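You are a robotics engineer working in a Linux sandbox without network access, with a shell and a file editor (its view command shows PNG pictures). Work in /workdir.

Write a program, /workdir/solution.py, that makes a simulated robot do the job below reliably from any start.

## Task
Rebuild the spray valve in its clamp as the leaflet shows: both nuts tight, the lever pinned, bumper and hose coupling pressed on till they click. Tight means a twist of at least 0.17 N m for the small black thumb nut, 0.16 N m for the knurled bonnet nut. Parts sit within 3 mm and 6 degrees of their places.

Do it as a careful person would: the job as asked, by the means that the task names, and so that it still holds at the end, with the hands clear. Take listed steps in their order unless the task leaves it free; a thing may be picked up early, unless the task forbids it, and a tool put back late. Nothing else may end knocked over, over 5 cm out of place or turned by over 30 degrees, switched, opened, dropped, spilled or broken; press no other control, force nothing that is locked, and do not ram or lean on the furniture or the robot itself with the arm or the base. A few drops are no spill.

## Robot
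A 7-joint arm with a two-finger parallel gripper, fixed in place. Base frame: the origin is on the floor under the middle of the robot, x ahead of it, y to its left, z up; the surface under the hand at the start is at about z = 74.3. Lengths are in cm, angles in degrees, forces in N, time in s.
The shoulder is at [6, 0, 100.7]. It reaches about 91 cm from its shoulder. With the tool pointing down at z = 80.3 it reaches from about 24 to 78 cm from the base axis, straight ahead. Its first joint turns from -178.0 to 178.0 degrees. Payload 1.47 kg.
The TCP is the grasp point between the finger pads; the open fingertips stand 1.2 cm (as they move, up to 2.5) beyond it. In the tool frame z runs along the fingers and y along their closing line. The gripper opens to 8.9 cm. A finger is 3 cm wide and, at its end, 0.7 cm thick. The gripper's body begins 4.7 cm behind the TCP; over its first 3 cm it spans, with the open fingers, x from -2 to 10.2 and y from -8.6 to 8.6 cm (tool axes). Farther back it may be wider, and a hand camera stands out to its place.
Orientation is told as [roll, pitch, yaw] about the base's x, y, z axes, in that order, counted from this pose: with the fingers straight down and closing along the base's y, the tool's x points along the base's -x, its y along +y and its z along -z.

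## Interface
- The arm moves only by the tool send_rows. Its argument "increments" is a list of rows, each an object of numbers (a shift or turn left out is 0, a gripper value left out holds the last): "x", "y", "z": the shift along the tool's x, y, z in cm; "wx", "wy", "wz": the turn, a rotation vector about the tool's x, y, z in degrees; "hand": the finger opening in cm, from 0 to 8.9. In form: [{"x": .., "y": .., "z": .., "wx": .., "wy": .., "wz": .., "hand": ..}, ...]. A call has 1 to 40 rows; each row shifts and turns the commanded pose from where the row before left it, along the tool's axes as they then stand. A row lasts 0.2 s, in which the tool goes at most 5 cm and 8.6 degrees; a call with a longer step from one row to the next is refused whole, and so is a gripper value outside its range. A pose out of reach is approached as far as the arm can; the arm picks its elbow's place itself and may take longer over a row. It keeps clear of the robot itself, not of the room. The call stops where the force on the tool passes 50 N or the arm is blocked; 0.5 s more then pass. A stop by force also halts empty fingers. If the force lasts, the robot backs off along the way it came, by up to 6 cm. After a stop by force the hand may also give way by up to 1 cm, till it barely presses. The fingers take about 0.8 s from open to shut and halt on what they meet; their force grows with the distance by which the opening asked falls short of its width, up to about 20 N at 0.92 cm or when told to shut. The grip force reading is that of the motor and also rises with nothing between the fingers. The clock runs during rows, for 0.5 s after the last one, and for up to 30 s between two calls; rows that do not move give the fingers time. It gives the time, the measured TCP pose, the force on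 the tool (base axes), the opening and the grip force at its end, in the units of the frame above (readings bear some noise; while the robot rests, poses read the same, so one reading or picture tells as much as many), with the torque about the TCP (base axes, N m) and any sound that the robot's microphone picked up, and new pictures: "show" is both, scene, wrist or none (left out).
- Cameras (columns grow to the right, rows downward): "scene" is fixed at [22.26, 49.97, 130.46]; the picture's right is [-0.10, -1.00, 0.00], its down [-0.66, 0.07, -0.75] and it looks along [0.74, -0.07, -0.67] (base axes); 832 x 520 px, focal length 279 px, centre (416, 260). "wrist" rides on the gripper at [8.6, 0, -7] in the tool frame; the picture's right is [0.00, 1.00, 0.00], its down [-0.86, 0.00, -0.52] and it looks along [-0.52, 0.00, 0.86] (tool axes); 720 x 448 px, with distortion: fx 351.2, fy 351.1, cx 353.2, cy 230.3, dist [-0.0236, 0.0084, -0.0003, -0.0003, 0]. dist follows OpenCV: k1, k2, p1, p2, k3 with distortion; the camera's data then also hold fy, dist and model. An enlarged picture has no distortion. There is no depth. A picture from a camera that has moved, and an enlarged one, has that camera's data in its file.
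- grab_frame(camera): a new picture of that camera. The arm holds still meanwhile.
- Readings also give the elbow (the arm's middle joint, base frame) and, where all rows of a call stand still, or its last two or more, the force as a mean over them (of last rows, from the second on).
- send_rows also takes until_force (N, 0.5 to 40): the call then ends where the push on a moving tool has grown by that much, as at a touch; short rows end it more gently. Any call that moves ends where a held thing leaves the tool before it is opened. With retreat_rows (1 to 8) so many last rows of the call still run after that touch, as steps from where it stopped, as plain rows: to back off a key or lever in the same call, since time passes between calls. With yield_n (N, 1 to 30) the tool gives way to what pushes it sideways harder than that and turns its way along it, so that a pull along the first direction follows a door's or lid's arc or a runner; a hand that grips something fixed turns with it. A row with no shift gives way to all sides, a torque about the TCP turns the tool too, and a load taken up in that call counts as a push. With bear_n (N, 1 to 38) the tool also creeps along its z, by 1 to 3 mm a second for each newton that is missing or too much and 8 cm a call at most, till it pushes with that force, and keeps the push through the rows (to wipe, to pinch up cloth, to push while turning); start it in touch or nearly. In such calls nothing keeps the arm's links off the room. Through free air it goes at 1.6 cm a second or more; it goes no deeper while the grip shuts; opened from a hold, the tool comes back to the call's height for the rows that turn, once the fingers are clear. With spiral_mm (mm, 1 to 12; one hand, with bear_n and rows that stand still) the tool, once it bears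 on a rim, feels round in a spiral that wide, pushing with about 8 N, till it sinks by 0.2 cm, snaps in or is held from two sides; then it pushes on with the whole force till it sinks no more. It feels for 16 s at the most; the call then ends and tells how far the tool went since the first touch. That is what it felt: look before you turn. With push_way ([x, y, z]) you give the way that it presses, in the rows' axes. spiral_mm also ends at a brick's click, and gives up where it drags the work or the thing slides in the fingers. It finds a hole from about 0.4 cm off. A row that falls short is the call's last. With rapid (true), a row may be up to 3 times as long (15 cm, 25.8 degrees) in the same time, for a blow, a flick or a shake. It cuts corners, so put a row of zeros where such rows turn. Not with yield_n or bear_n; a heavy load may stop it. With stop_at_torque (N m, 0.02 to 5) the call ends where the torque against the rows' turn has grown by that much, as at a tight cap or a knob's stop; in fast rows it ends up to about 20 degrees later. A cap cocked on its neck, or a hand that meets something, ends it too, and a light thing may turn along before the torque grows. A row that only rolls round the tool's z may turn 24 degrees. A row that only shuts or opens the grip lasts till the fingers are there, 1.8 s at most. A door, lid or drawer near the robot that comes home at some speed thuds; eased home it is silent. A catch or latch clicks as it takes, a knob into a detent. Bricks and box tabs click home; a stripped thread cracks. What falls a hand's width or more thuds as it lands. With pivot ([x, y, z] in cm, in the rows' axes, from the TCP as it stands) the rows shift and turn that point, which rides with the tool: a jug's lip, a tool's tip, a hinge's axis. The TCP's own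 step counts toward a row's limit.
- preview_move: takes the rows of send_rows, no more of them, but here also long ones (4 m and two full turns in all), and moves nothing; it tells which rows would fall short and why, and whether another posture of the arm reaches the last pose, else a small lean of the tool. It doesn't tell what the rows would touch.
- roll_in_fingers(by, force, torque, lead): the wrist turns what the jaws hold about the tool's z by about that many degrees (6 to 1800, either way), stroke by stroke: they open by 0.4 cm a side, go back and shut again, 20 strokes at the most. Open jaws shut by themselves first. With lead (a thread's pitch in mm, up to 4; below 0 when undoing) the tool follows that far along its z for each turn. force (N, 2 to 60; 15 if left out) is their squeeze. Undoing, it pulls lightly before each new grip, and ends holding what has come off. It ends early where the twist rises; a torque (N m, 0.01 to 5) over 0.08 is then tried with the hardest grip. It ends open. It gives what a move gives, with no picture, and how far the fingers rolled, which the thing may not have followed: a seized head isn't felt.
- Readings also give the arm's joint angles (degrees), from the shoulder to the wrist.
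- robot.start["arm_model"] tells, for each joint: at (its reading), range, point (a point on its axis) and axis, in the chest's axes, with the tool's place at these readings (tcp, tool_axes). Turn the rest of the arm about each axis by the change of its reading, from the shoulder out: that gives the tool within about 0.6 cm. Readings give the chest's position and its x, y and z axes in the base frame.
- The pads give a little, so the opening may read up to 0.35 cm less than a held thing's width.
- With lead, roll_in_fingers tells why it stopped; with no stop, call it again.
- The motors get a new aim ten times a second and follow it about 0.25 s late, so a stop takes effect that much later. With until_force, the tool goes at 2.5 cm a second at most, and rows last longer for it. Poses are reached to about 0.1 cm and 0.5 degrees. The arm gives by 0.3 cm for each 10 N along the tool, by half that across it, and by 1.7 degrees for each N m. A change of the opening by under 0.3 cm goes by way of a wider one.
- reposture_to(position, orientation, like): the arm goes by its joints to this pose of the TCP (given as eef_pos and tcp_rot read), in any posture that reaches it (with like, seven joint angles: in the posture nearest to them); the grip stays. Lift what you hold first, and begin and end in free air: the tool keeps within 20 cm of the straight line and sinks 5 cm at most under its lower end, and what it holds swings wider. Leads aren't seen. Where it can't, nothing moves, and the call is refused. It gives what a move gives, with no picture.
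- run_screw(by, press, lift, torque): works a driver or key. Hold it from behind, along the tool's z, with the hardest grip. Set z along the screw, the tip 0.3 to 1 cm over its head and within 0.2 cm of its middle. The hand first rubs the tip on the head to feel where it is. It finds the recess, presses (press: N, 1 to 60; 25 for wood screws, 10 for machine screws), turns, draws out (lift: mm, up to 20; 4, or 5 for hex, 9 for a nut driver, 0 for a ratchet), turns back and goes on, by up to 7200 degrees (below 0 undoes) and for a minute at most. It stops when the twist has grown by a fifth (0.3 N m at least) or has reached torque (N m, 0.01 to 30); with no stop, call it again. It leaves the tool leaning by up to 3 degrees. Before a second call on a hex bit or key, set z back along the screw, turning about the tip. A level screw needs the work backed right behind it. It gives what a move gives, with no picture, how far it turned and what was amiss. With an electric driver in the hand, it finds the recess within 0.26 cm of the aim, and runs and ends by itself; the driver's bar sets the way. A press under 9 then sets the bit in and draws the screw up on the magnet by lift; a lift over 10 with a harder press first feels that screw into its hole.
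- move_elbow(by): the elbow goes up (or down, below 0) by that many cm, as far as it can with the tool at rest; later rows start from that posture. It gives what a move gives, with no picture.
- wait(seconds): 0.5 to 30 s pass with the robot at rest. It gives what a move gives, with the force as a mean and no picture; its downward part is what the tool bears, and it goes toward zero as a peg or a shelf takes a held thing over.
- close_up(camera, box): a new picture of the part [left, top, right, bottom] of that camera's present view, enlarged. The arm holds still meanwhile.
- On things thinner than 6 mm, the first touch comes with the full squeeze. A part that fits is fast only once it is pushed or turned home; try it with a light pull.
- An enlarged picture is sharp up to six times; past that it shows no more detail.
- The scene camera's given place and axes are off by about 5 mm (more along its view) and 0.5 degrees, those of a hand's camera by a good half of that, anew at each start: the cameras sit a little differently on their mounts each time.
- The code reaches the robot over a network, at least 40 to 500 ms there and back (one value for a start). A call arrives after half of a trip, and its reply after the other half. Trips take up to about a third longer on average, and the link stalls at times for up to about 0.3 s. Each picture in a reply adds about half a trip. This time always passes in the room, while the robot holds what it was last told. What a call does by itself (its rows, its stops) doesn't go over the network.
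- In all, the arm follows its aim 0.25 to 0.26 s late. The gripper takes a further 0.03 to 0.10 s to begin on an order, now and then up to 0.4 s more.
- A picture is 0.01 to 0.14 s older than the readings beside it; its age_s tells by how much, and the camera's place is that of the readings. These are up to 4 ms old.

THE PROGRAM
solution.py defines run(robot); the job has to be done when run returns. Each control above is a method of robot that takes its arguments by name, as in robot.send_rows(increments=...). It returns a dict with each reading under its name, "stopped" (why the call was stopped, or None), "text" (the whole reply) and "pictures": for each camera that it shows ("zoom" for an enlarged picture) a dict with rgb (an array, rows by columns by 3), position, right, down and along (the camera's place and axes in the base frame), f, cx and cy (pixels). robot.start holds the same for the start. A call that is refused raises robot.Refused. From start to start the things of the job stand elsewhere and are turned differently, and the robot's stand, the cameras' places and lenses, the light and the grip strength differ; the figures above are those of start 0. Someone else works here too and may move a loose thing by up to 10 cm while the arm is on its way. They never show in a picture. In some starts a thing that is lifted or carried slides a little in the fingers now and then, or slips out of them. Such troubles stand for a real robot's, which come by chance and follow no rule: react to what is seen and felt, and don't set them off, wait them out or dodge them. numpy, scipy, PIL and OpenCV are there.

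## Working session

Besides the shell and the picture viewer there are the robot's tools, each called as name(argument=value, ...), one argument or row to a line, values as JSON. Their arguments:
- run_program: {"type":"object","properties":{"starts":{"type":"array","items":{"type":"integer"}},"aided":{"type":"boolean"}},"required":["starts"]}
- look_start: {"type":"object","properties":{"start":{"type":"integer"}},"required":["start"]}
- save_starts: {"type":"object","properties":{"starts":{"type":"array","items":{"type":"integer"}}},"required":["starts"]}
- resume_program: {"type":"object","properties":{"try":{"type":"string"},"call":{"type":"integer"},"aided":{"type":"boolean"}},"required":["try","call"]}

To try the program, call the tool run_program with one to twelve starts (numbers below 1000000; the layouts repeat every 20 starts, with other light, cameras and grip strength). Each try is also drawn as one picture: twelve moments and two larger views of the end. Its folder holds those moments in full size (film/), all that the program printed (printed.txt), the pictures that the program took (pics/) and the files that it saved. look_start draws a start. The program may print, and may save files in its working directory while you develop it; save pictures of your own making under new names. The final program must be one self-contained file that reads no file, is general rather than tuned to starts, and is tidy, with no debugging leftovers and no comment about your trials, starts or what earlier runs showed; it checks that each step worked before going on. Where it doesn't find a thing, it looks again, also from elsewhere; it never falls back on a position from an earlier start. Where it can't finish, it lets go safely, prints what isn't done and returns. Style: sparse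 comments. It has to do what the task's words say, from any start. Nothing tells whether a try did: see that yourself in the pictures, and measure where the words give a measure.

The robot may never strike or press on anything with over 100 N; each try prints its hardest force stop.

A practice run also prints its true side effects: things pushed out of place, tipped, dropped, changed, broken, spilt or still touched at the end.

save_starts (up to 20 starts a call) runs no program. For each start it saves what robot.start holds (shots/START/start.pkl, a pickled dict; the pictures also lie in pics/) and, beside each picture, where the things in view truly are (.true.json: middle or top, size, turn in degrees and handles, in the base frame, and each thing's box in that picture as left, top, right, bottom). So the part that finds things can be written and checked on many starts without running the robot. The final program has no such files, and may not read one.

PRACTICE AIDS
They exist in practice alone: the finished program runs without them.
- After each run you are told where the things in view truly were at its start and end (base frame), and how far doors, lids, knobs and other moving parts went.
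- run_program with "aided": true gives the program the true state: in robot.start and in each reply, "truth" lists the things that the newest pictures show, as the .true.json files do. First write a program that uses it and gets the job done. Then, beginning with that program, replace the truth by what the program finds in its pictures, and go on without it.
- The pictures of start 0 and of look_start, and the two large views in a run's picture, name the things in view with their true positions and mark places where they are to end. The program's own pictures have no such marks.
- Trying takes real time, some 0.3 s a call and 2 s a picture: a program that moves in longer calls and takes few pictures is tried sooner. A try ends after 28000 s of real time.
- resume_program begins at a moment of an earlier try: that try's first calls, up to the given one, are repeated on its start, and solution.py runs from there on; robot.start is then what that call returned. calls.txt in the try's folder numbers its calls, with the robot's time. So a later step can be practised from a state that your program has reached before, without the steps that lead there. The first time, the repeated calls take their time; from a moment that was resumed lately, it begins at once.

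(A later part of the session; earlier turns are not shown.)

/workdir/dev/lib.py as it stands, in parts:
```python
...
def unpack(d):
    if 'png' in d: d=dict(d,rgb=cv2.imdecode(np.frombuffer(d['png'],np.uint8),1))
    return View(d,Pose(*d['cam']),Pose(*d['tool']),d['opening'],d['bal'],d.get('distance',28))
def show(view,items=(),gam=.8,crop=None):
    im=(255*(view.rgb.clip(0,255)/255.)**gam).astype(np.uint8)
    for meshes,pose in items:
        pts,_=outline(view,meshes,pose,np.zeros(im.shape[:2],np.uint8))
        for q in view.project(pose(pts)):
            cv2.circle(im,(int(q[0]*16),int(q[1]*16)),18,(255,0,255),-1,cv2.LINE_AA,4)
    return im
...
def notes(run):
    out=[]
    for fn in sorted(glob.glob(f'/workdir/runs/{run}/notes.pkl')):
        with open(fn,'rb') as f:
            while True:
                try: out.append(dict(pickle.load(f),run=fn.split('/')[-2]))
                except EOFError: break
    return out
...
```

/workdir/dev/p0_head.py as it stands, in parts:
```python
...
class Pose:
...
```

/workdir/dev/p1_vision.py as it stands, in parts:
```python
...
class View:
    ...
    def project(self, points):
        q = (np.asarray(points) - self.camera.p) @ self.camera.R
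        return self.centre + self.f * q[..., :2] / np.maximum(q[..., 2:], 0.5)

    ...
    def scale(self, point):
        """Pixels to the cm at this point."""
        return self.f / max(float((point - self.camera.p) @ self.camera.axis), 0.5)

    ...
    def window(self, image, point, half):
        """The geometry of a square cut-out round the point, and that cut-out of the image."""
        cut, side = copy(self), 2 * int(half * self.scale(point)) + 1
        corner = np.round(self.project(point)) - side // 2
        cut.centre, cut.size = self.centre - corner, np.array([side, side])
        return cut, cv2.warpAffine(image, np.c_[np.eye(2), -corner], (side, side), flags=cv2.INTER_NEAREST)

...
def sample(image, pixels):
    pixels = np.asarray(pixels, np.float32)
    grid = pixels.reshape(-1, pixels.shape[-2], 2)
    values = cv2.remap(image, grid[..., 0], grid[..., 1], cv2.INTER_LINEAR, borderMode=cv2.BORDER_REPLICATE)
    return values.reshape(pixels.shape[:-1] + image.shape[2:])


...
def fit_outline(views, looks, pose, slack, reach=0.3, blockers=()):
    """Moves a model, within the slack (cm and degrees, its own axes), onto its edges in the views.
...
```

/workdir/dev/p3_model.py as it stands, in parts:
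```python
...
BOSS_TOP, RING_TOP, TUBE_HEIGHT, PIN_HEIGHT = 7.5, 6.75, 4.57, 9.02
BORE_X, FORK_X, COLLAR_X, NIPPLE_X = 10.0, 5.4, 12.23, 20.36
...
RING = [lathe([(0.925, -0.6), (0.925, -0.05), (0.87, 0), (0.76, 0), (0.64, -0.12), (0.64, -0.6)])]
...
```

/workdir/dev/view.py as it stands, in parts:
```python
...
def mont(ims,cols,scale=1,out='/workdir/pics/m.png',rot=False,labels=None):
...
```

```bash
cd /workdir/dev; cat dbg.py lib.py d6.py d9.py mk.sh lg.sh ed.py t12.py t14.py t15.py; ls /workdir/runs | tail -30; du -sh /workdir/runs; df -h /workdir | tail -1
```

```text
import pickle, re
np.set_printoptions(precision=2, suppress=True, linewidth=200)
_log = open('log.txt', 'w')
N = [0]; TRUTH = {}; FRAME = [Pose()]
def LOG(*a):
    print(*a, file=_log, flush=True)
_call = Arm.call
def _logged(self, name, **a):
    reply = _call(self, name, **a)
    N[0] += 1
    for t in reply.get('truth') or []: TRUTH[t['name']] = t
    if 'eef_pos' in reply:
        q = FRAME[0].inv() @ self.pose
        yaw, tilt = yaw_of(q.R), tilt_of(q.R)
        opts = {k: (np.round(v, 2).tolist() if k != 'increments' else len(v)) for k, v in a.items() if k != 'show'}
        extra = {k: v for k, v in reply.items() if k not in ('stopped','text','time','eef_pos','tcp_rot','contact_force','moment','grip_width','gripper_force','joint angles','elbow','chest position','chest axes','pictures','truth') and 'joints allow' not in k}
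        LOG(N[0], reply['time'], name[:4], str(opts).replace("'increments': ", '').replace("'", ''), q.p, round(yaw, 1), tilt[:2].round(1), 'F', (self.force @ FRAME[0].R).round(1), 'Mz', reply['moment'][2], 'w', self.opening, reply['gripper_force'], np.round(self.joints).astype(int).tolist(), self.stopped or '', extra or '')
    else:
        LOG(N[0], name)
    return reply
Arm.call = _logged
def pack(v, bal):
    return dict(png=cv2.imencode('.png',(v.rgb/bal).round().clip(0,255).astype(np.uint8))[1].tobytes(), distance=v.f/v.density, f=v.f, cx=v.centre[0]+.5, cy=v.centre[1]+.5, cam=(v.camera.p,v.camera.R), tool=(v.tool.p,v.tool.R), opening=v.opening, bal=bal)
import sys
_fit_part=fit_part
def fit_part(views, part, guess, *a, **k):
    fit=_fit_part(views, part, guess, *a, **k)
    tag=sys._getframe(1).f_code.co_name
    if tag in ('pick','measure','laid_flat'):
        d=guess.inv()@fit.pose; t=TRUTH.get(TNAMES[part]); c=tc(part,fit.pose)
        LOG('  #',tag,part.name,'q%.2f L%.1f'%(fit.quality,fit.length),guess.R.T@(fit.pose(part.centre)-guess(part.centre)),turn_of(d.R).round(1),'true-fit',t and guess.R.T@(t['centre']-c-[0,0,.14]), t and {k:v for k,v in t.items() if k not in('name','centre','size','box','yaw','foot_top_z')} or '')
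        with open('notes.pkl','ab') as f: pickle.dump(dict(tag=tag,n=N[0],part=part.name,views=[pack(v,BAL[0].balance) for v in views],fit=(fit.pose.p,fit.pose.R),q=fit.quality,guess=(guess.p,guess.R),truth=dict(TRUTH),valve=(FRAME[0].p,FRAME[0].R)),f)
    return fit
def tc(part,pose):
    p=np.concatenate([m.points for m in part.meshes]); return pose((p.min(0)+p.max(0))/2)
_short=Hand.short_of
def _s(self,goal):
    s=_short(self,goal)
    if LASTN[0]!=N[0]: LOG('  # short',self.part.name,round(s,2),'side',(goal.inv()@self.arm.pose)(self.held.p)[:2],'F',(self.arm.force@goal.R).round(1))
    LASTN[0]=N[0]; return s
LASTN=[0]; Hand.short_of=_s
_pick=Hand.pick
def _p(self,part,plan,way):
    a,g=plan.start@plan.grasp,plan.goal@plan.grasp
    LOG('  # plan',part.name,'cost %.1f'%plan.cost,'at',FRAME[0].inv()(plan.start.p),'ax',plan.start.axis@FRAME[0].R,'tilts %.0f %.0f'%(angle(a.axis,-Z),angle(g.axis,-Z)),'grasp',plan.grasp.p,'way',way@FRAME[0].R)
    return _pick(self,part,plan,way)
Hand.pick=_p
TNAMES=dict(zip(PARTS,['face gasket','spray face','small black thumb nut','rubber bumper','valve spring','valve stem','knurled bonnet nut','grip sleeve','hose coupling','squeeze lever','pivot pin']))
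BAL=[None]
def save_state(job,tag):
    b,a=job.bench,job.arm
    pickle.dump(dict(n=N[0],valve=(b.valve.p,b.valve.R),mat=b.mat,front=b.front,fix=b.fixtures.astype(np.float32),places={p.name:(q.p,q.R) for p,q in b.places.items()},
        seated=[p.name for p in b.seated],he=a.mount_error,bal=a.balance,off=a.offset(),shoulder=a.shoulder,part=None),open(f'state_{N[0]}_{tag}.pkl','wb'))
STATE=None
def begin(robot):
    if STATE is None:
        job=Job(robot); BAL[0]=job.arm; job.bench.find_valve(); FRAME[0]=job.bench.valve; job.bench.survey(); return job
    import base64,zlib
    st=pickle.loads(zlib.decompress(base64.b64decode(STATE))); by={p.name:p for p in PARTS}
    robot.start.setdefault('arm_model',dict(point=[[6.,0,0]]))
    job=Job(robot); b,a=job.bench,job.arm; BAL[0]=a
    b.valve=FRAME[0]=Pose(*st['valve']); a.level=b.valve.p[2]; b.mat,b.front,b.fixtures=st['mat'],st['front'],st['fix'].astype(float)
    b.places={by[n]:Pose(*q) for n,q in st['places'].items()}; b.seated=[by[n] for n in st['seated']]
    a.mount_error,a.balance,a.offsets,a.shoulder=st['he'],st['bal'],[st['off']],st['shoulder']; a.note(robot.start); N[0]=st['n']
    return job
def TR(part):
    t=TRUTH.get(TNAMES[part])
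    return t and (FRAME[0].inv()(t['centre']).round(2).tolist(),{k:v for k,v in t.items() if k not in('name','centre','size','box','yaw','foot_top_z')})
_at=Bench.at_seat
def _a(self,part):
    views=[]; look=self.arm.look; fits=[]
    def lk(*a,**k): views.append(look(*a,**k)); return views[-1]
    global fit_part
    fp=fit_part
    def f(*a,**k): fits.append(fp(*a,**k)); return fits[-1]
    self.arm.look=lk; fit_part=f
    try: pose=_at(self,part)
    finally: del self.arm.look; fit_part=fp
    seat=self.valve@part.seat; g=seat.inv()@(pose or seat); t=TRUTH.get(TNAMES[part])
    LOG('  # at_seat',part.name,' '.join('%.2f/%.0f'%(f.quality,f.length) for f in fits[:5]),pose and (g(part.centre)-part.centre),pose and turn_of(g.R).round(1),'true',t and seat.R.T@(t['centre']-tc(part,seat)-[0,0,.14]),t and t.get('tilt'))
    with open('notes.pkl','ab') as f: pickle.dump(dict(tag='at_seat',n=N[0],part=part.name,views=[pack(v,self.arm.balance) for v in views],fit=((pose or seat).p,(pose or seat).R),q=max([x.quality for x in fits],default=0),truth=dict(TRUTH),valve=(FRAME[0].p,FRAME[0].R)),f)
    return pose
Bench.at_seat=_a
_adv=Job.advance; SAVED=set()
def _ad(self,part):
    if part not in SAVED: SAVED.add(part); save_state(self,part.name.replace(' ','')); LOG('  # ==',part.name)
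    try: return _adv(self,part)
    except (Trouble,GiveUp) as e: LOG('  # TROUBLE',e); raise
Job.advance=_ad
_job=Job
def dev_run(robot):
    global Job
    job=begin(robot); job.bench.find_valve=job.bench.find_valve_done=lambda:None
    survey=job.bench.survey
    def once(*a):
        job.bench.survey=survey
    job.bench.survey=once
    Job=lambda r:job
    try: _run(robot)
    finally: Job=_job
    save_state(job,'end')
_run=run; run=dev_run
import pickle,sys,glob,json
for _f in sorted(glob.glob('/workdir/dev/p[0-9]_*.py')): exec(compile(open(_f).read(),_f,'exec'))
from view import mont
np.set_printoptions(precision=3,suppress=True,linewidth=170)
def unpack(d):
    if 'png' in d: d=dict(d,rgb=cv2.imdecode(np.frombuffer(d['png'],np.uint8),1))
    return View(d,Pose(*d['cam']),Pose(*d['tool']),d['opening'],d['bal'],d.get('distance',28))
def show(view,items=(),gam=.8,crop=None):
    im=(255*(view.rgb.clip(0,255)/255.)**gam).astype(np.uint8)
    for meshes,pose in items:
        pts,_=outline(view,meshes,pose,np.zeros(im.shape[:2],np.uint8))
        for q in view.project(pose(pts)):
            cv2.circle(im,(int(q[0]*16),int(q[1]*16)),18,(255,0,255),-1,cv2.LINE_AA,4)
    return im
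def survey(k):
    d=pickle.load(open(sorted(glob.glob(f'/workdir/runs/01[34]_start{k}/survey.pkl'))[-1],'rb'))
    return Pose(*d['valve'])+-0.15*Z,[unpack(dict(v,bal=v['bal']*np.array([74/62,1,84/76]))) for v in d['views']],d
def truths(k):
    th={}
    for c in ('scene','wrist'):
        for t in json.load(open(f'/workdir/shots/{k}/pics/000_{c}.true.json'))['things']: th[t['name']]=t
    return th
NAMES=dict(zip(PARTS,['face gasket','spray face','small black thumb nut','rubber bumper','valve spring','valve stem','knurled bonnet nut','grip sleeve','hose coupling','squeeze lever','pivot pin']))
def tcentre(part,pose):
    p=np.concatenate([m.points for m in part.meshes]); return pose((p.min(0)+p.max(0))/2)
def mkbench(k):
    class Rb: start=pickle.load(open(f'/workdir/shots/{k}/start.pkl','rb'))
    b=Bench(Arm(Rb)); b.valve,b.views,d=survey(k); b.arm.level=b.valve.p[2]; b.map_bench(); return b
BYNAME={p.name:p for p in PARTS}
def restore(st,k=0):
    class Rb: start=pickle.load(open(f'/workdir/shots/{k%20}/start.pkl','rb'))
    b=Bench(Arm(Rb)); b.valve=Pose(*st['valve']); b.arm.level=b.valve.p[2]; b.mat,b.front,b.fixtures=st['mat'],st['front'],st['fix']
    b.places={BYNAME[n]:Pose(*q) for n,q in st['places'].items()}; b.views=[unpack(v) for v in st.get('views',[])]; return b
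def notes(run):
    out=[]
    for fn in sorted(glob.glob(f'/workdir/runs/{run}/notes.pkl')):
        with open(fn,'rb') as f:
            while True:
                try: out.append(dict(pickle.load(f),run=fn.split('/')[-2]))
                except EOFError: break
    return out
def overlay(v,part,pose,gam=.7):
    im=(255*(v.rgb.clip(0,255)/255.)**gam).astype(np.uint8)
    for meshes,col in ((part.shown,(255,0,255)),(part.tail,(0,255,255))):
        if not meshes: continue
        pts,_=outline(v,meshes,pose,v.hand_mask())
        for q in v.project(pose(pts)): cv2.circle(im,(int(q[0]*16),int(q[1]*16)),20,col,-1,cv2.LINE_AA,4)
    cs,_=cv2.findContours(v.hand_mask(),cv2.RETR_EXTERNAL,cv2.CHAIN_APPROX_NONE)
    for c in cs:
        for q in c[::8,0]: cv2.circle(im,tuple(int(a) for a in q),1,(255,255,0),-1)
    return im
def load(run,name,k):
    st=pickle.load(open(glob.glob(f'/workdir/runs/{run}/state_*_{name}.pkl')[0],'rb')); b=restore(st,k); b.fixtures=b.fixtures.astype(float); b.seated=[BYNAME[n] for n in st['seated']]; return b
def desc(b,p):
    if not p: return None
    a=p.start@p.grasp
    return 'cost %.1f tilts %.0f %.0f'%(p.cost,angle(a.axis,-Z),angle((p.goal@p.grasp).axis,-Z)),b.valve.inv()(a.p).round(1),(a.axis@b.valve.R).round(2),(a.R[:,0]@b.valve.R).round(2),round(b.arm.strain(a),2)
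_ins=Job.insert
def _i(self,part,pose):
    b,arm=self.bench,self.arm
    def bore(tag):
        c=b.valve([BORE_X,0,5.6]); v=arm.look(c,c+19.7*Z,1.5)
        with open('notes.pkl','ab') as f: pickle.dump(dict(tag=tag,n=N[0],part='spring',views=[pack(v,arm.balance)],valve=(FRAME[0].p,FRAME[0].R)),f)
    if part not in self.brought: b.at_seat(part)
    if part is SPRING: bore('empty')
    _ins(self,part,pose)
    if part is SPRING: bore('full'); b.seated.append(SPRING)
Job.insert=_i
def run(robot):
    job=begin(robot); arm,b,hand=job.arm,job.bench,job.hand
    def shots(part,tag,guess):
        c=guess(part.centre); arm.look(c,c+24*Z,slack=8); t=TRUTH[TNAMES[part]]; c=np.array(t['centre'])-[0,0,.14]
        print(tag,part.name,b.valve.inv()(c).round(1),t['tilt'],'aimed',b.valve.inv()(tc(part,guess)).round(1))
        vs=[arm.look(c,np.r_[(c+turn(Z*a)@X*d)[:2],arm.level+25.3],part.extent*.8+1) for a,d in ((200,8),(90,14),(290,16))]
        with open('notes.pkl','ab') as f: pickle.dump(dict(tag=tag,n=N[0],part=part.name,views=[pack(v,arm.balance) for v in vs],truth=dict(TRUTH),valve=(FRAME[0].p,FRAME[0].R)),f)
    for part,ways in ((LEVER,[[Pose(5*Z,turn(-115*Y)),Pose(8.2*Z,turn(115*Y))]]),(BONNET_NUT,[[lying(1.4)],[inverted(1.4)]]),(THUMB_NUT,[[lying(1.22)]]),(STEM,[[lying(.6)]]),(PIN,[[lying(0.3,-5.5)]]),(BUMPER,[[lying(2.85)]])):
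      for way in ways:
        keep=part.landings; part.landings=way
        try:
            pose=b.locate(part); pl=Planner(b,part); plan=pl.to_bench(pose); job.take(pl,plan); hand.set_down(plan.goal); shots(part,'odd',plan.goal)
        except Exception as e: print(part.name,e); job.persist(job.recover)
        part.landings=keep
    save_state(job,'odd')
#!/bin/bash
# mk.sh script [state.pkl]
cd /workdir/dev; cat p[0-9]_*.py dbg.py $1 > ../solution.py
if [ -n "$2" ]; then python3 -c "
import base64,zlib,sys
print('STATE=%r'%base64.b64encode(zlib.compress(open('$2','rb').read())).decode())" >> ../solution.py; fi
python3 -c "import ast;ast.parse(open('../solution.py').read())"
#!/bin/bash
# lg.sh run from [to]
awk -v a=$2 -v b=${3:-99999} '{ if ($1+0>0) n=$1+0; if (n>=a && n<=b) print }' /workdir/runs/$1/log.txt | grep -v -E '^[0-9]+ close_up|^(time|eef_pos|tcp_rot|contact_force|moment|grip_width|gripper_force|joint angles|elbow|chest)' | sed -e "s/ {position.*} \[/ [/" -e "s/{'mean force'[^}]*}//" -e 's/  */ /g' -e 's/\[ /[/g' | if [ -z "$J" ]; then sed -E 's/ \[(-?[0-9]+, ){6}-?[0-9]+\]//'; else cat; fi | cut -c1-${W:-230}
def sub(f,*pairs):
    s=open(f).read()
    for a,b in pairs:
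        assert s.count(a)>=1,(f,a)
        s=s.replace(a,b)
    open(f,'w').write(s)
def between(f,a,b,new):
    s=open(f).read(); i=s.index(a); j=s.index(b,i) if b else len(s)
    open(f,'w').write(s[:i]+new+s[j:])
from lib import *
ims=[]
for a in sys.argv[1:]:
    run,tag,name,i=a.split(':'); ns=[n for n in notes(run) if n['tag'].startswith(tag) and n['part'].startswith(name)]; n=ns[int(i)]
    print(a,n['n'],'q%.2f'%n['q'])
    for v in n['views']: ims.append(overlay(unpack(v),BYNAME[n['part']],Pose(*n['fit'])))
mont(ims,4,.6)
from lib import *
ims=[]
for n in notes(sys.argv[1]):
    if n['tag']=='odd':
        for v in n['views']: ims.append(show(unpack(v)))
mont(ims,3,.7)
from lib import *
from multiprocessing import Pool
cv2.setNumThreads(1)
def run(k):
    b=mkbench(k); b.take_stock(); th=truths(k); out=[]
    pickle.dump(dict(valve=(b.valve.p,b.valve.R),mat=b.mat,front=b.front,fix=b.fixtures,places={p.name:(q.p,q.R) for p,q in b.places.items()}),open(f'st/{k}.pkl','wb'))
    for p in PARTS:
        t=th.get(NAMES[p])
        if p not in b.places: out.append(p.name+' none')
        elif t:
            d=norm(flat(tcentre(p,b.places[p])-t['centre']))
            if d>0.5: out.append(f'{p.name} {d:.1f}')
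    b.places.pop(SPRING,None)
    r=search(b.views,SPRING,b,b.blockers()); t=th.get(NAMES[SPRING])
    return f'{k}: '+' '.join(out)+' | '+' '.join('%.2f%s'%(s,'*' if t and norm(flat(f.pose(SPRING.centre)-t['centre']))<1 else '') for s,f in r[:5])
print('\n'.join(Pool(2).map(run,range(20))))
018_start7
019_start17
020_start15
020_start17
020_start4
020_start7
021_start7
022_start7
023_start7
024_start7
025_start0
025_start1
025_start11
025_start12
025_start2
025_start3
025_start5
025_start6
025_start8
025_start9
026_start9
027_start9
028_start12
028_start14
028_start3
028_start6
028_start8
028_start9
029_start5
030_start5
2.1G	/workdir/runs
/dev/vda        252G  3.5G   78G   5% /
```

```bash
cd /workdir/dev; export OPENBLAS_NUM_THREADS=1; cat view.py; python3 t14.py 030_start5; cp ../pics/m.png ../pics/odd30.png; cat > t16.py <<'E'
from lib import *
ims=[]
for tag in ('empty','full'):
    for n in notes('028_*'):
        if n['tag']==tag:
            v=unpack(n['views'][0]); print(tag,n['run'],v.size,round(v.scale(Pose(*n['valve'])([BORE_X,0,5.6]))))
            ims.append(show(v,gam=.6))
mont(ims,4,.45)
E
python3 t16.py; cp ../pics/m.png ../pics/bore.png
```

```text
import numpy as np, cv2
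from PIL import Image
def mont(ims,cols,scale=1,out='/workdir/pics/m.png',rot=False,labels=None):
    h,w=ims[0].shape[:2]; w,h=int(w*scale),int(h*scale)
    M=np.zeros((h*((len(ims)+cols-1)//cols),w*cols,3),np.uint8)
    for k,i in enumerate(ims):
        if i.ndim==2: i=np.dstack([i]*3)
        i=cv2.resize(np.ascontiguousarray(i).astype(np.uint8),(w,h),interpolation=cv2.INTER_AREA if scale<1 else cv2.INTER_CUBIC)
        if rot: i=np.ascontiguousarray(i[::-1,::-1])
        cv2.putText(i,str(k if labels is None else labels[k]),(3,14),0,0.5,(255,255,0),1)
        M[k//cols*h:k//cols*h+h,k%cols*w:k%cols*w+w]=i
    Image.fromarray(M).save(out)
empty 028_start12 [720 450] 110
empty 028_start14 [720 450] 114
empty 028_start3 [720 450] 115
empty 028_start6 [720 450] 117
empty 028_start8 [720 450] 109
empty 028_start9 [720 450] 110
full 028_start12 [720 450] 109
full 028_start14 [720 450] 113
full 028_start3 [720 450] 114
full 028_start6 [720 450] 118
full 028_start8 [720 450] 109
full 028_start9 [720 450] 111
```

View /workdir/pics/odd30.png

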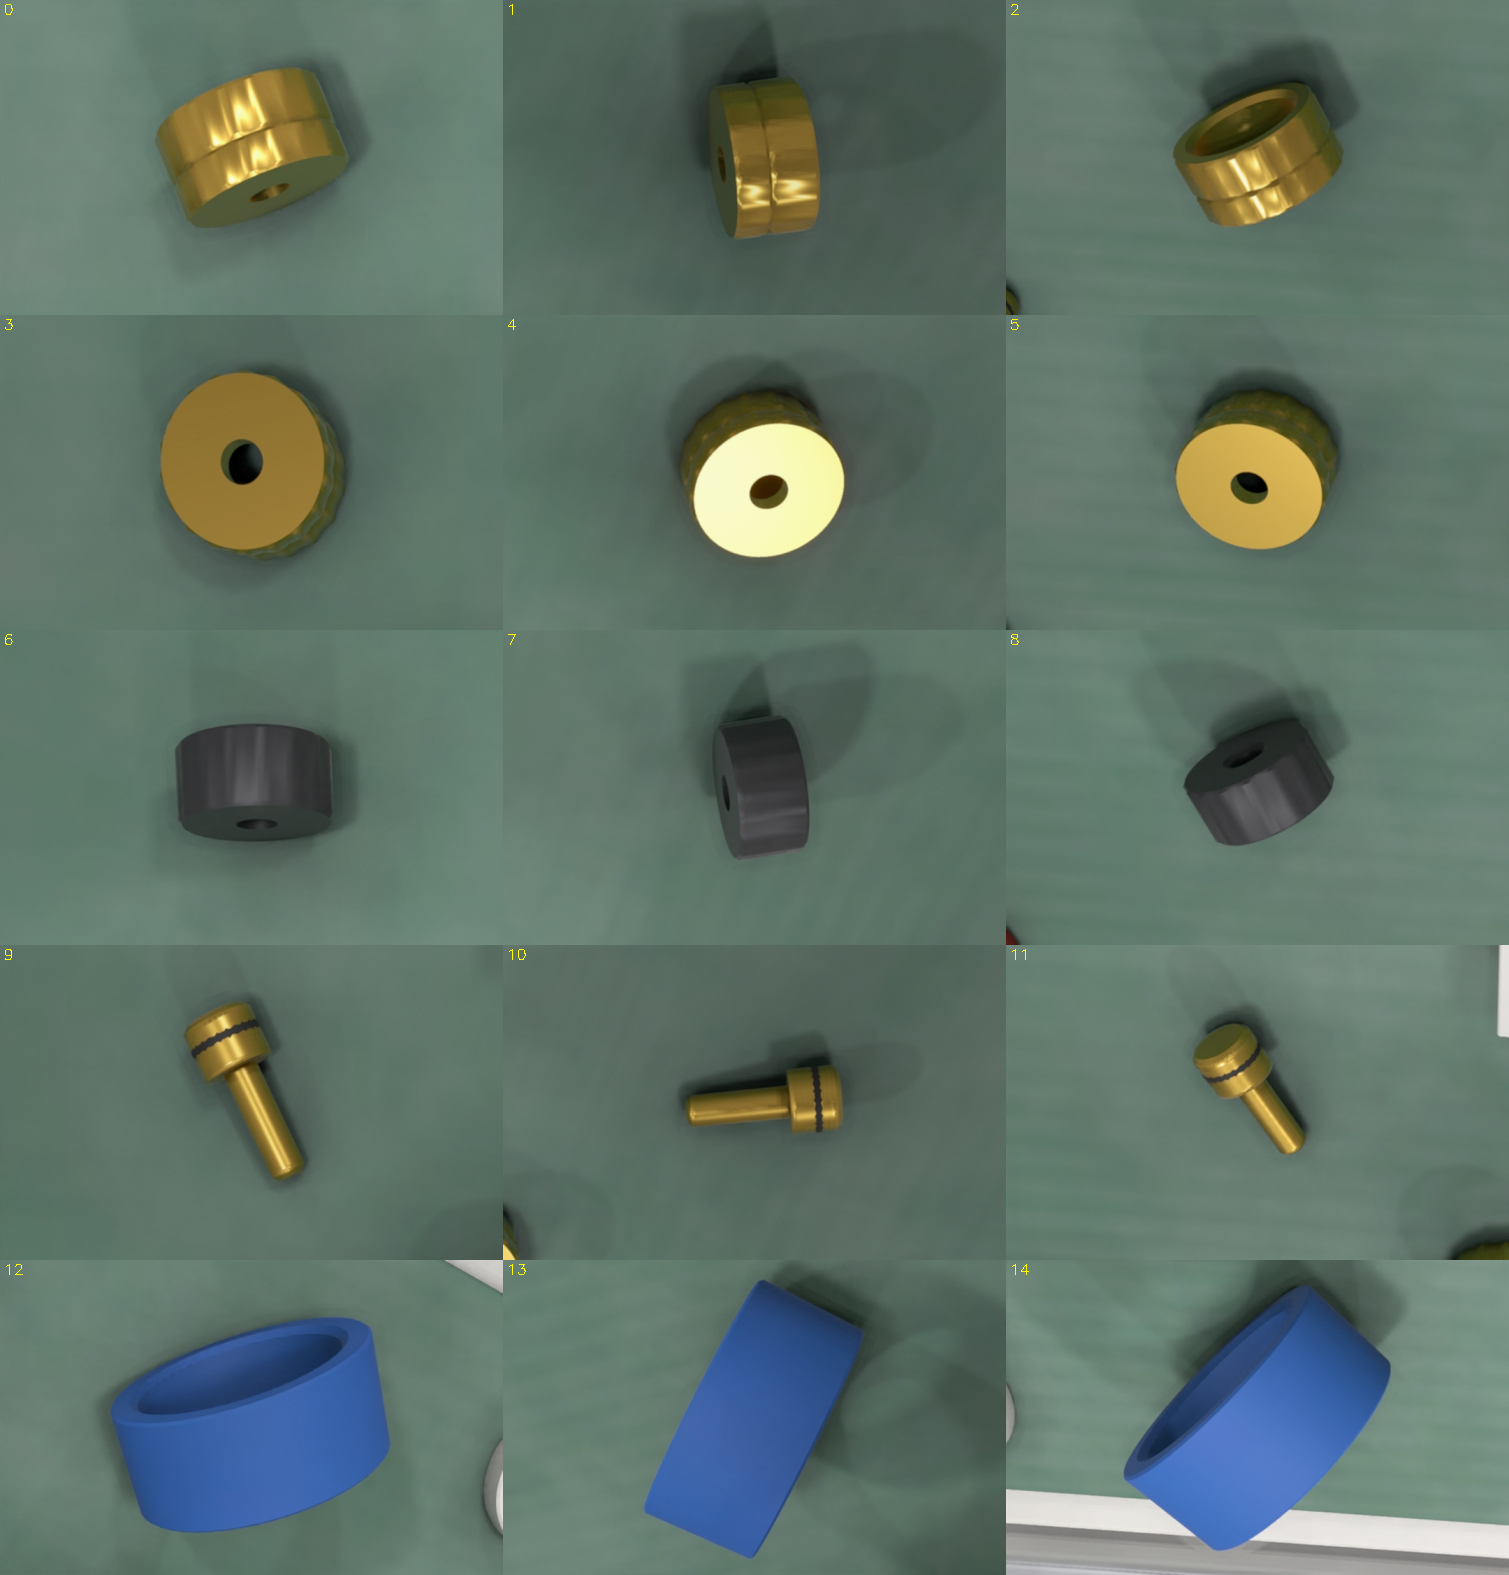

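View /workdir/pics/bore.png

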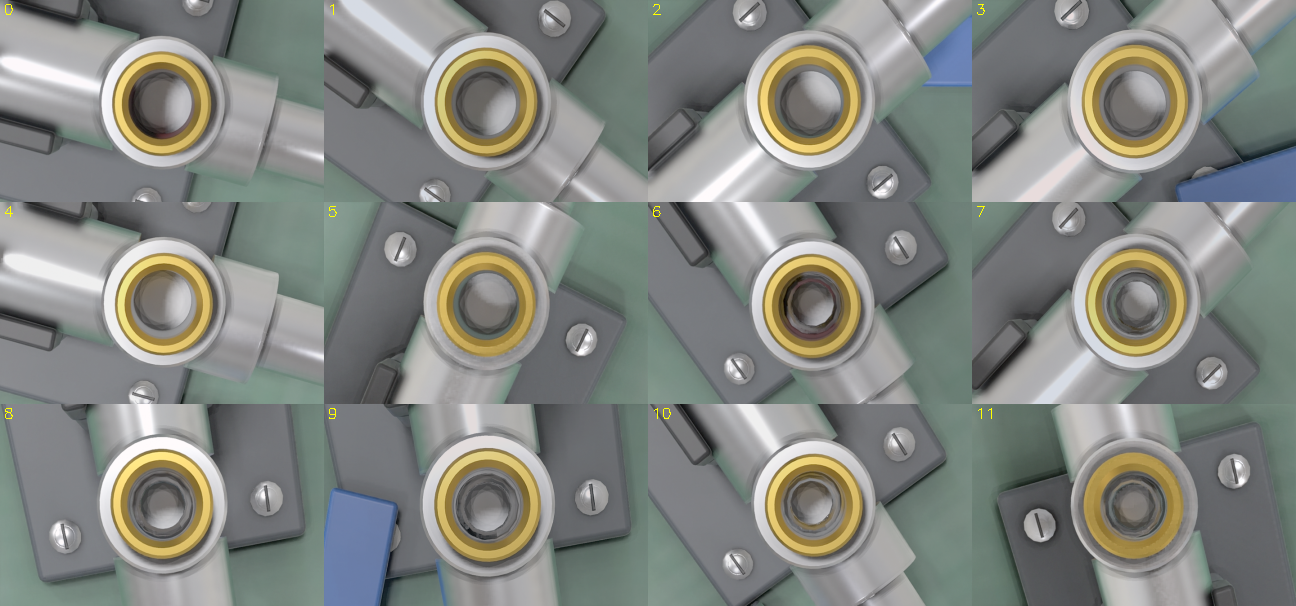

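```bash
cd /workdir/dev; export OPENBLAS_NUM_THREADS=1; cat > t16.py <<'E'
from lib import *
ims=[]
for tag in ('empty','full'):
    for n in notes('028_*'):
        if n['tag']==tag:
            v=unpack(n['views'][0]); V=Pose(*n['valve'])
            fit=fit_outline([v],[("brass",RING,[])],Pose(V([BORE_X,0,RING_TOP])),[.2,.2,.01,0,0,0],.22)
            c=fit.pose.p-1.15*Z
            a=np.radians(np.arange(0,360,5)); r=np.arange(0.1,0.8,0.01)
            P=c+r[:,None,None]*np.stack([np.cos(a),np.sin(a),0*a],-1)
            g=np.log(sample(cv2.GaussianBlur(v.rgb.sum(2),(0,0),1.5),v.project(P))+25)
            fine=abs(g-cv2.GaussianBlur(g,(1,0),0,sigmaY=3) if 0 else g-cv2.blur(g,(1,11)))
            print(tag,n['run'][4:].ljust(8),(fit.pose.p-V([BORE_X,0,RING_TOP]))[:2].round(2),(1000*fine.mean(1)[10:56:3]).round().astype(int))
            cut,im=v.window(v.rgb,c,.8); ims.append(cv2.resize((255*(im.clip(0,255)/255)**.6),(200,200)))
mont(ims,6,1)
E
python3 t16.py
```

```text
empty start12  [-0.01 -0.01] [  4   6   5   4   5   7  22  37  24  48  29  48  78 104 111 111]
empty start14  [-0.02  0.02] [  4   4   3   3   3   4  21  36  27  47  35  68  83 109  81  26]
empty start3   [ 0.02 -0.  ] [ 5  3  4  3  3  8 21 21 35 25 42 85 90 85 59 39]
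empty start6   [ 0.01 -0.01] [  3   4   4   3   2   3  15  28  31  40  37  71  92 120  77  40]
empty start8   [0.04 0.01] [ 4  3  2  3  4  8 13 14 24 26 43 63 72 69 86 71]
empty start9   [0. 0.] [ 6  4  4  3  3 10 32 35 34 42 44 70 64 93 63 82]
full start12  [ 0.01 -0.03] [ 14  16  24  26  32  98 128 145 170 110 145  92 125 107 101  62]
full start14  [-0.02  0.01] [  8  28  31  30  28  36  97  85  76  73  38  76 144 117 121  30]
full start3   [ 0.02 -0.  ] [ 15  47  32  35  26  39  85 110  89 152  60 132 121 182  73  73]
full start6   [0.01 0.01] [ 20  40  26  34  34  56  58  94 107 100  65 122 124 200 124  48]
full start8   [0.02 0.02] [ 11  19  32  26  34  74  91 146 121 119 100  73 142 104  85  61]
full start9   [0.   0.01] [ 13  49  38  35  34  46  77  82  66 131 111 107  98 156  73  71]
```

View /workdir/pics/m.png

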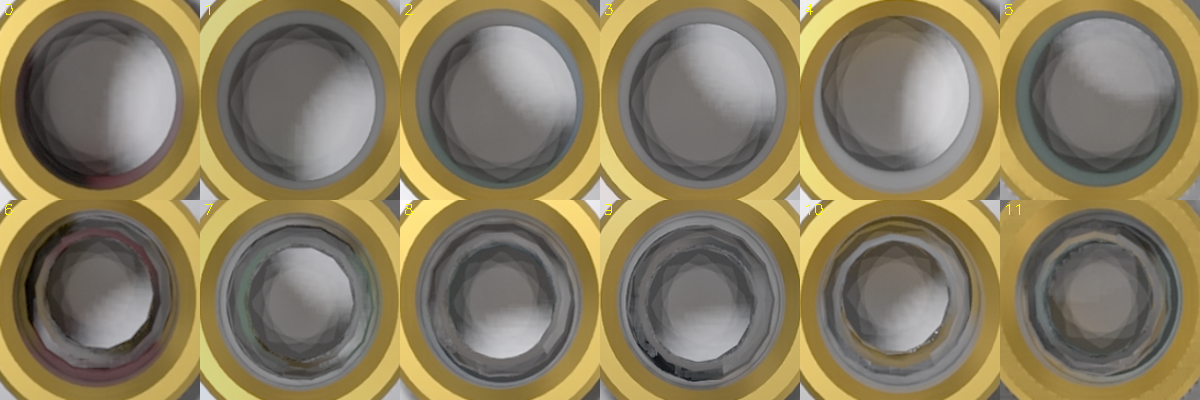

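```bash
cd /workdir/runs; ls 028_start14 028_start14/film | head -50; cat 028_start14/printed.txt | tail -12; grep -c . 028_start14/calls.txt; for f in */log.txt; do grep -H -E "left the tool|slipped" $f | cut -c1-200; done
```

```text
028_start14:
calls.txt
film
film.png
log.txt
notes.pkl
pics
printed.txt
solution.py
state_119_thumbnut.pkl
state_167_bumper.pkl
state_200_spring.pkl
state_232_stem.pkl
state_265_bonnetnut.pkl
state_306_sleeve.pkl
state_345_coupling.pkl
state_488_end.pkl
state_53_gasket.pkl
state_86_sprayface.pkl

028_start14/film:
00_0s.png
01_25s.png
02_61s.png
03_99s.png
04_123s.png
05_178s.png
06_225s.png
07_439s.png
08_542s.png
09_710s.png
10_973s.png
11_1035s.png
Trouble: the coupling slipped out.
Stopped: the coupling was not found. Not done: coupling, lever, pin.
488
017_start15/log.txt:100 138.6 repo {position: [52.97, 41.99, 90.26], like: [43.3, 44.9, 0.0, 64.2, 0.0, 70.0, 48.44], orientation: [0.0, 5.0, 174.86]} [ 9.57  3.47 15.44] -104.7 [ 4.3 -0.3] F [-2.6 -0
017_start7/log.txt:123 165.2 repo {position: [52.6, 42.01, 90.41], like: [42.0, 11.3, 0.0, 114.0, 0.0, 70.0, 47.07], orientation: [0.0, 0.0, 174.93]} [ -2.94 -12.93  15.51] -60.0 [-2.7 -1.5] F [ 0.3  
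020_start15/log.txt:241 534.7 repo {position: [59.66, 34.93, 89.76], like: [33.11, 22.1, 0.0, 99.6, 0.0, 70.0, 8.25], orientation: [0.0, 0.0, -155.14]} [-8.35 -6.14 15.6 ] -70.2 [0.1 0. ] F [ 0.1 -0.8
020_start15/log.txt:TROUBLE the stem slipped out
020_start17/log.txt:235 532.5 repo {position: [59.74, 34.93, 90.64], like: [36.84, 43.1, 0.0, 70.8, 0.0, 70.0, 41.71], orientation: [0.0, 15.0, 175.13]} [10.34  7.87 16.37] -100.1 [14.8 -2.4] F [-1.2 
020_start17/log.txt:TROUBLE the stem slipped out
022_start7/log.txt:342 747.9 send {13, until_force: 10} [15.68 -0.34  8.75] 0.4 [-0.1 -0.7] F [ 0.1  0.5 -0.9] Mz -0.02 w 0.0 15.8 [11, 47, 26, 76, -22, 62, -96] stopped in row 5: the held thing left 
022_start7/log.txt:  # TROUBLE the sleeve slipped out
024_start7/log.txt:264 670.4 send {5} [24.58  0.03  9.36] 0.0 [-0.1  0.1] F [ 0.4  0.4 -0.5] Mz -0.02 w 0.0 15.6 [8, 55, 25, 59, -22, 70, -105] stopped in row 5: the held thing left the tool; the comm
024_start7/log.txt:  # TROUBLE the sleeve slipped out
024_start7/log.txt:438 915.3 send {27} [22.83 -1.53 15.42] -168.9 [ 0.3 -4.5] F [ 0.5 -0.4  0.3] Mz 0.01 w 0.02 22.7 [27, 42, -6, 70, 0, 67, 57] stopped in row 9: the held thing left the tool; the com
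024_start7/log.txt:  # TROUBLE the coupling slipped out
025_start11/log.txt:  # TROUBLE the lever slipped out
025_start3/log.txt:409 742.3 send {18} [14.98 -8.1  15.49] 6.8 [-0.4  0.2] F [-0.2 -1.2 -0.9] Mz -0.02 w 0.0 13.7 [-24, 20, 6, 102, -2, 58, -114] stopped in row 11: the held thing left the tool; the c
025_start3/log.txt:  # TROUBLE the sleeve slipped out
028_start14/log.txt:363 853.8 send {5} [22.87 -1.46 15.59] -179.8 [10.2 -0.1] F [ 0.1 -0.1 -1.3] Mz -0.01 w 0.01 22.9 [18, 40, -1, 74, 6, 57, 58] stopped in row 2: the held thing left the tool; the co
028_start14/log.txt:  # TROUBLE the coupling slipped out
028_start6/log.txt:  # TROUBLE the lever slipped out
028_start9/log.txt:486 951.1 send {11, until_force: 6} [ 9.51 -0.1  12.2 ] -179.9 [-0.2  5.1] F [ 0.1 -0.3  0.6] Mz 0.01 w 0.0 19.0 [25, 48, -3, 64, 8, 71, 65] stopped in row 7: the held thing left th
028_start9/log.txt:  # TROUBLE the lever slipped out
```

```bash
cd /workdir/dev; grep -n -E "# (==|plan|at_seat|TROUBLE)" ../runs/028_start6/log.txt | tail -28 | cut -c1-220; grep -h "at_seat lever" ../runs/028_*/log.txt | cut -c1-200
```

```text
489:  # TROUBLE the fingers did not close on the lever
498:  # at_seat lever 0.05/24 0.05/25 0.04/25 0.03/26 None None true [ 3.93 -5.08 -8.41] 0
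504:  # plan lever cost 7.4 at [16.74 -5.89  0.57] ax [-0.04 -0.08  1.  ] tilts 45 45 grasp [-0.74  0.    2.21] way [0. 0. 0.]
510:  # TROUBLE the fingers met something near the lever
519:  # at_seat lever 0.04/25 0.05/25 0.04/25 0.03/26 None None true [ 3.93 -5.08 -8.41] 0
526:  # plan lever cost 7.5 at [16.75 -5.9   0.57] ax [-0.14 -0.31  0.94] tilts 21 5 grasp [-0.66  0.    2.52] way [0. 0. 0.]
544:  # TROUBLE the lever slipped out
553:  # at_seat lever 0.04/25 0.04/25 0.04/25 0.05/25 None None true [ 1.03  6.92 -8.41] 0
559:  # plan lever cost 3.6 at [10.18  6.58  0.62] ax [-0.05  0.28  0.96] tilts 17 0 grasp [0.   0.   2.33] way [0. 0. 0.]
589:  # at_seat lever 0.86/24 0.71/24 0.48/24 0.31/24 [ 0.23 -0.03 -0.12] [ 6.1  0.8 -0.1] true [ 0.43  0.02 -0.11] 1
590:  # == pin
595:  # at_seat pin 0.05/13 0.06/13 0.05/13 0.00/13 0.00/13 None None true [15.73 -7.21 13.21] 90
609:  # plan pin cost 1.8 at [ 20.98 -11.49   1.76] ax [ 0.03 -1.   -0.  ] tilts 0 0 grasp [-2.05  0.    4.41] way [ 0.09 -3.3  -0.  ]
700:  # TROUBLE the pin did not go in
713:  # at_seat lever 0.03/22 0.40/25 0.40/24 0.39/24 [-0.13 -0.22  0.81] [10.1 -3.  -2.9] true [ 0.23 -0.58 -0.11] 1
755:  # plan lever cost 3.0 at [14.09  5.92  0.57] ax [0.02 0.17 0.98] tilts 10 0 grasp [0.   0.   2.21] way [0. 0. 0.]
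760:  # TROUBLE the lever is no longer where it was
769:  # at_seat lever 0.05/18 0.40/24 0.38/25 0.35/25 [-0.4  -0.46  0.63] [ 9.2 -3.6 -2.8] true [ 0.23 -0.58 -0.11] 1
783:  # plan lever cost 0.7 at [22.56  8.27  0.57] ax [-0. -0.  1.] tilts 0 0 grasp [0.   0.   2.05] way [0. 0. 0.]
788:  # TROUBLE the lever is no longer where it was
797:  # at_seat lever 0.03/24 0.39/25 0.37/25 0.38/26 [ 0.24 -0.36  0.79] [10.6 -3.7 -2.6] true [ 0.23 -0.58 -0.11] 1
875:  # plan lever cost 1.2 at [11.36  9.41  1.22] ax [ 0.06 -0.14  0.99] tilts 9 0 grasp [0.   0.   2.05] way [0. 0. 0.]
880:  # TROUBLE the lever is no longer where it was
889:  # at_seat lever 0.17/19 0.36/24 0.36/25 0.35/25 [-0.39 -0.47  0.63] [ 9.2 -4.5 -2.4] true [ 0.23 -0.58 -0.11] 1
939:  # plan lever cost 4.8 at [12.01 -9.18  0.57] ax [0.02 0.26 0.97] tilts 15 0 grasp [0.96 0.   2.33] way [0. 0. 0.]
942:  # TROUBLE the arm did not get there (None)
951:  # at_seat lever 0.13/20 0.13/21 0.04/25 0.04/26 None None true [-1.47 -5.58 -8.31] 78
1031:  # TROUBLE the lever was not found
  # at_seat lever 0.07/18 0.04/19 0.01/20 0.01/21 None None true [ 6.13  1.87 -8.42] 0
  # at_seat lever 0.81/18 0.40/18 0.52/18 0.48/18 [ 0.29  0.05 -0.11] [0.4 1.8 0.1] true [ 0.26 -0.03 -0.12] 1
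  # at_seat lever 0.00/22 0.01/22 0.01/23 0.01/24 None None true [ 6.01 -4.59 -8.43] 0
  # at_seat lever 0.82/18 0.60/18 0.64/18 0.36/19 [ 0.11 -0.02 -0.12] [ 0.3  0.8 -0. ] true [ 0.01  0.01 -0.13] 1
  # at_seat lever 0.00/22 0.00/23 0.01/24 0.01/24 None None true [ 4.03 -5.18 -8.41] 0
  # at_seat lever 0.01/24 0.02/25 0.03/25 0.03/25 None None true [ 4.03 -5.18 -8.41] 0
  # at_seat lever 0.05/24 0.05/25 0.04/25 0.03/26 None None true [ 3.93 -5.08 -8.41] 0
  # at_seat lever 0.04/25 0.05/25 0.04/25 0.03/26 None None true [ 3.93 -5.08 -8.41] 0
  # at_seat lever 0.04/25 0.04/25 0.04/25 0.05/25 None None true [ 1.03  6.92 -8.41] 0
  # at_seat lever 0.86/24 0.71/24 0.48/24 0.31/24 [ 0.23 -0.03 -0.12] [ 6.1  0.8 -0.1] true [ 0.43  0.02 -0.11] 1
  # at_seat lever 0.03/22 0.40/25 0.40/24 0.39/24 [-0.13 -0.22  0.81] [10.1 -3.  -2.9] true [ 0.23 -0.58 -0.11] 1
  # at_seat lever 0.05/18 0.40/24 0.38/25 0.35/25 [-0.4  -0.46  0.63] [ 9.2 -3.6 -2.8] true [ 0.23 -0.58 -0.11] 1
  # at_seat lever 0.03/24 0.39/25 0.37/25 0.38/26 [ 0.24 -0.36  0.79] [10.6 -3.7 -2.6] true [ 0.23 -0.58 -0.11] 1
  # at_seat lever 0.17/19 0.36/24 0.36/25 0.35/25 [-0.39 -0.47  0.63] [ 9.2 -4.5 -2.4] true [ 0.23 -0.58 -0.11] 1
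  # at_seat lever 0.13/20 0.13/21 0.04/25 0.04/26 None None true [-1.47 -5.58 -8.31] 78
  # at_seat lever 0.03/19 0.04/19 0.04/20 0.04/21 None None true [25.21 -0.26 -8.73] 0
  # at_seat lever 0.07/18 0.02/19 0.02/20 0.04/21 None None true [25.21 -0.26 -8.73] 0
  # at_seat lever 0.05/19 0.04/19 0.04/20 0.04/20 None None true [25.21 -0.26 -8.73] 0
  # at_seat lever 0.04/18 0.01/19 0.02/20 0.03/21 None None true [25.21 -0.26 -8.73] 0
  # at_seat lever 0.01/18 0.02/22 0.00/23 0.01/23 None None true [-2.15 10.13 -8.43] 180
  # at_seat lever 0.03/19 0.03/19 0.03/20 0.03/20 None None true [-2.15 10.13 -8.43] 180
  # at_seat lever 0.05/19 0.05/19 0.04/20 0.06/20 None None true [-2.15 10.13 -8.43] 180
  # at_seat lever 0.05/19 0.04/19 0.06/20 0.03/20 None None true [-2.15 10.13 -8.43] 180
  # at_seat lever 0.04/19 0.05/19 0.06/20 0.04/21 None None true [-2.15 10.13 -8.43] 180
  # at_seat lever 0.05/19 0.05/19 0.05/20 0.03/20 None None true [-2.15 10.13 -8.43] 180
  # at_seat lever 0.06/19 0.06/19 0.05/20 0.05/20 None None true [-2.15 10.13 -8.43] 180
  # at_seat lever 0.04/19 0.05/19 0.06/20 0.06/20 None None true [-2.15 10.13 -8.43] 180
```

```bash
cd /workdir/dev; W=170 ./lg.sh 028_start6 520 545 | grep -v repo; echo; grep -n "plan lever" ../runs/028_start6/log.txt | head -3;  sed -n '570,589p' ../runs/028_start6/log.txt | grep -v close_up | sed -E 's/ \[(-?[0-9]+, ){6}-?[0-9]+\]//' | cut -c1-170 | head -0
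```

```text
520 1028.2 send {1} [5.38 -5.11 10.96] -90.2 [0.3 -0. ] F [-1. 0.3 0.3] Mz -0.01 w 1.17 27.8 
521 1029.2 send {2} [5.4 -5.14 11.14] -90.2 [0.1 -0. ] F [-0.8 -1.4 -3.1] Mz -0.01 w 1.17 28.3 
522 1030.7 send {15, until_force: 6} [5.43 -4.71 11.21] -90.2 [0. 0.1] F [-0.3 -1. -0.1] Mz 0.01 w 1.17 27.7 stopped in row 5: the force on the tool changed by as much as
 # short pin 2.08 side [-0.19 0.05] F [0.1 -0.3 1. ]
523 1031.5 send {1} [5.39 -4.97 11.21] -89.9 [0.3 -0.2] F [0.9 -1.2 0.3] Mz -0.04 w 1.17 28.5 
524 1032.5 send {2} [5.44 -4.93 11.09] -89.8 [0.5 -0.1] F [-1.1 0.4 1.5] Mz 0.03 w 1.17 28.0 
525 1033.5 send {2} [5.46 -5. 10.92] -89.8 [0.5 -0.1] F [-1.7 2.2 2. ] Mz 0.06 w 1.17 27.5 
526 1035.0 send {15, until_force: 6} [5.47 -4.72 10.9 ] -90.0 [0.1 -0.1] F [-0.7 -0.7 -1.8] Mz -0.01 w 1.17 27.4 stopped in row 5: the force on the tool changed by as muc
 # short pin 2.08 side [0.12 0.08] F [1.8 -0.7 0.7]
527 1035.8 send {1} [5.4 -5.04 10.93] -90.0 [0.1 -0.1] F [0.9 0.9 0.2] Mz 0.01 w 1.17 27.8 
528 1036.8 send {2} [5.33 -5.06 11.06] -90.1 [-0.1 -0.2] F [2.1 -1. -1.2] Mz -0.11 w 1.17 27.8 
529 1038.3 send {15, until_force: 6} [5.4 -4.69 11.11] -90.0 [0. -0.1] F [0.6 -2. -0.1] Mz 0.01 w 1.17 27.7 stopped in row 5: the force on the tool changed by as much as 
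 # short pin 2.06 side [-0.09 0.01] F [0.1 0.6 2. ]
530 1039.1 send {1} [5.32 -4.92 11.11] -90.2 [0.1 -0.2] F [2.6 1.3 -1.4] Mz -0.11 w 1.17 27.8 
531 1040.2 send {2} [5.31 -4.92 11.04] -90.1 [0.4 -0.2] F [2.2 0.1 2.4] Mz -0.12 w 1.17 28.1 
532 1041.7 send {15, until_force: 6} [5.33 -4.74 10.9 ] -90.0 [0. -0.1] F [0.7 -1.2 -0.9] Mz -0.02 w 1.17 28.0 stopped in row 5: the force on the tool changed by as much 
 # short pin 2.11 side [0.12 -0.06] F [0.9 0.7 1.2]
533 1042.5 send {1} [5.29 -4.91 10.97] -90.2 [0.1 -0.2] F [3. 0.9 0.1] Mz -0.1 w 1.17 27.7 
534 1043.5 send {2} [5.35 -5.02 11.05] -90.0 [-0.1 -0.1] F [-0.5 -1. -2.1] Mz -0.01 w 1.17 28.2 
535 1044.5 send {2} [5.4 -4.96 11.1 ] -89.9 [-0.1 -0.1] F [-0.2 -1.1 -2.6] Mz 0.04 w 1.17 27.5 
536 1046.1 send {15, until_force: 6} [5.44 -4.69 11.13] -89.9 [0. -0.1] F [-0.5 -0.9 -0.9] Mz 0.02 w 1.17 28.2 stopped in row 5: the force on the tool changed by as much 
 # short pin 2.06 side [-0.11 0.04] F [0.9 -0.5 0.9]
537 1046.9 send {1} [5.47 -4.87 11.15] -89.8 [0.1 -0.1] F [-1.7 0.3 0.2] Mz 0.06 w 1.17 27.8 
538 1047.9 send {2} [5.46 -5.05 10.81] -89.9 [0.1 0.2] F [-0.9 -0.9 1.5] Mz 0.06 w 1.17 27.9 
539 1048.9 send {2} [5.41 -5. 10.76] -90.0 [0.1 0.2] F [0.2 -1.1 1.5] Mz -0.04 w 1.17 28.0 
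540 1050.5 send {15, until_force: 6} [5.4 -4.68 10.54] -89.9 [-0.2 0.3] F [-0.1 0.2 -1.5] Mz 0.03 w 1.17 28.0 stopped in row 5: the force on the tool changed by as much a
 # short pin 2.05 side [0.5 -0.01] F [1.5 -0.1 -0.2]
541 1051.3 send {1} [5.4 -4.91 10.88] -89.9 [0.1 -0.1] F [0.5 0.5 -0.7] Mz -0.01 w 1.17 27.5 
542 1052.3 send {2} [5.4 -5.02 11.28] -89.9 [-0.1 -0.1] F [0.8 -0.7 -2.1] Mz -0.01 w 1.17 28.1 
543 1053.9 send {15, until_force: 6} [5.43 -4.69 11.28] -90.0 [0. 0.] F [-0.1 0.3 -3.3] Mz -0.05 w 1.17 28.2 stopped in row 5: the force on the tool changed by as much as
 # short pin 2.06 side [-0.26 0.04] F [3.3 -0.1 -0.3]
544 1054.7 send {1} [5.37 -4.85 11.35] -90.0 [0.1 0. ] F [0.5 0.6 -1.4] Mz 0.0 w 1.17 28.0 
545 1055.7 send {2} [5.44 -5.01 11.2 ] -89.9 [0.4 0.1] F [-1.9 -0.5 1.7] Mz 0.03 w 1.17 27.3 

457:  # plan lever cost 4.1 at [16.89 -5.92  0.57] ax [-0.07 -0.16  0.98] tilts 22 20 grasp [0.21 0.   2.47] way [0. 0. 0.]
479:  # plan lever cost 4.1 at [16.94 -6.02  0.67] ax [-0.09 -0.2   0.98] tilts 23 20 grasp [ 0.22 -0.    2.43] way [0. 0. 0.]
504:  # plan lever cost 7.4 at [16.74 -5.89  0.57] ax [-0.04 -0.08  1.  ] tilts 45 45 grasp [-0.74  0.    2.21] way [0. 0. 0.]
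```

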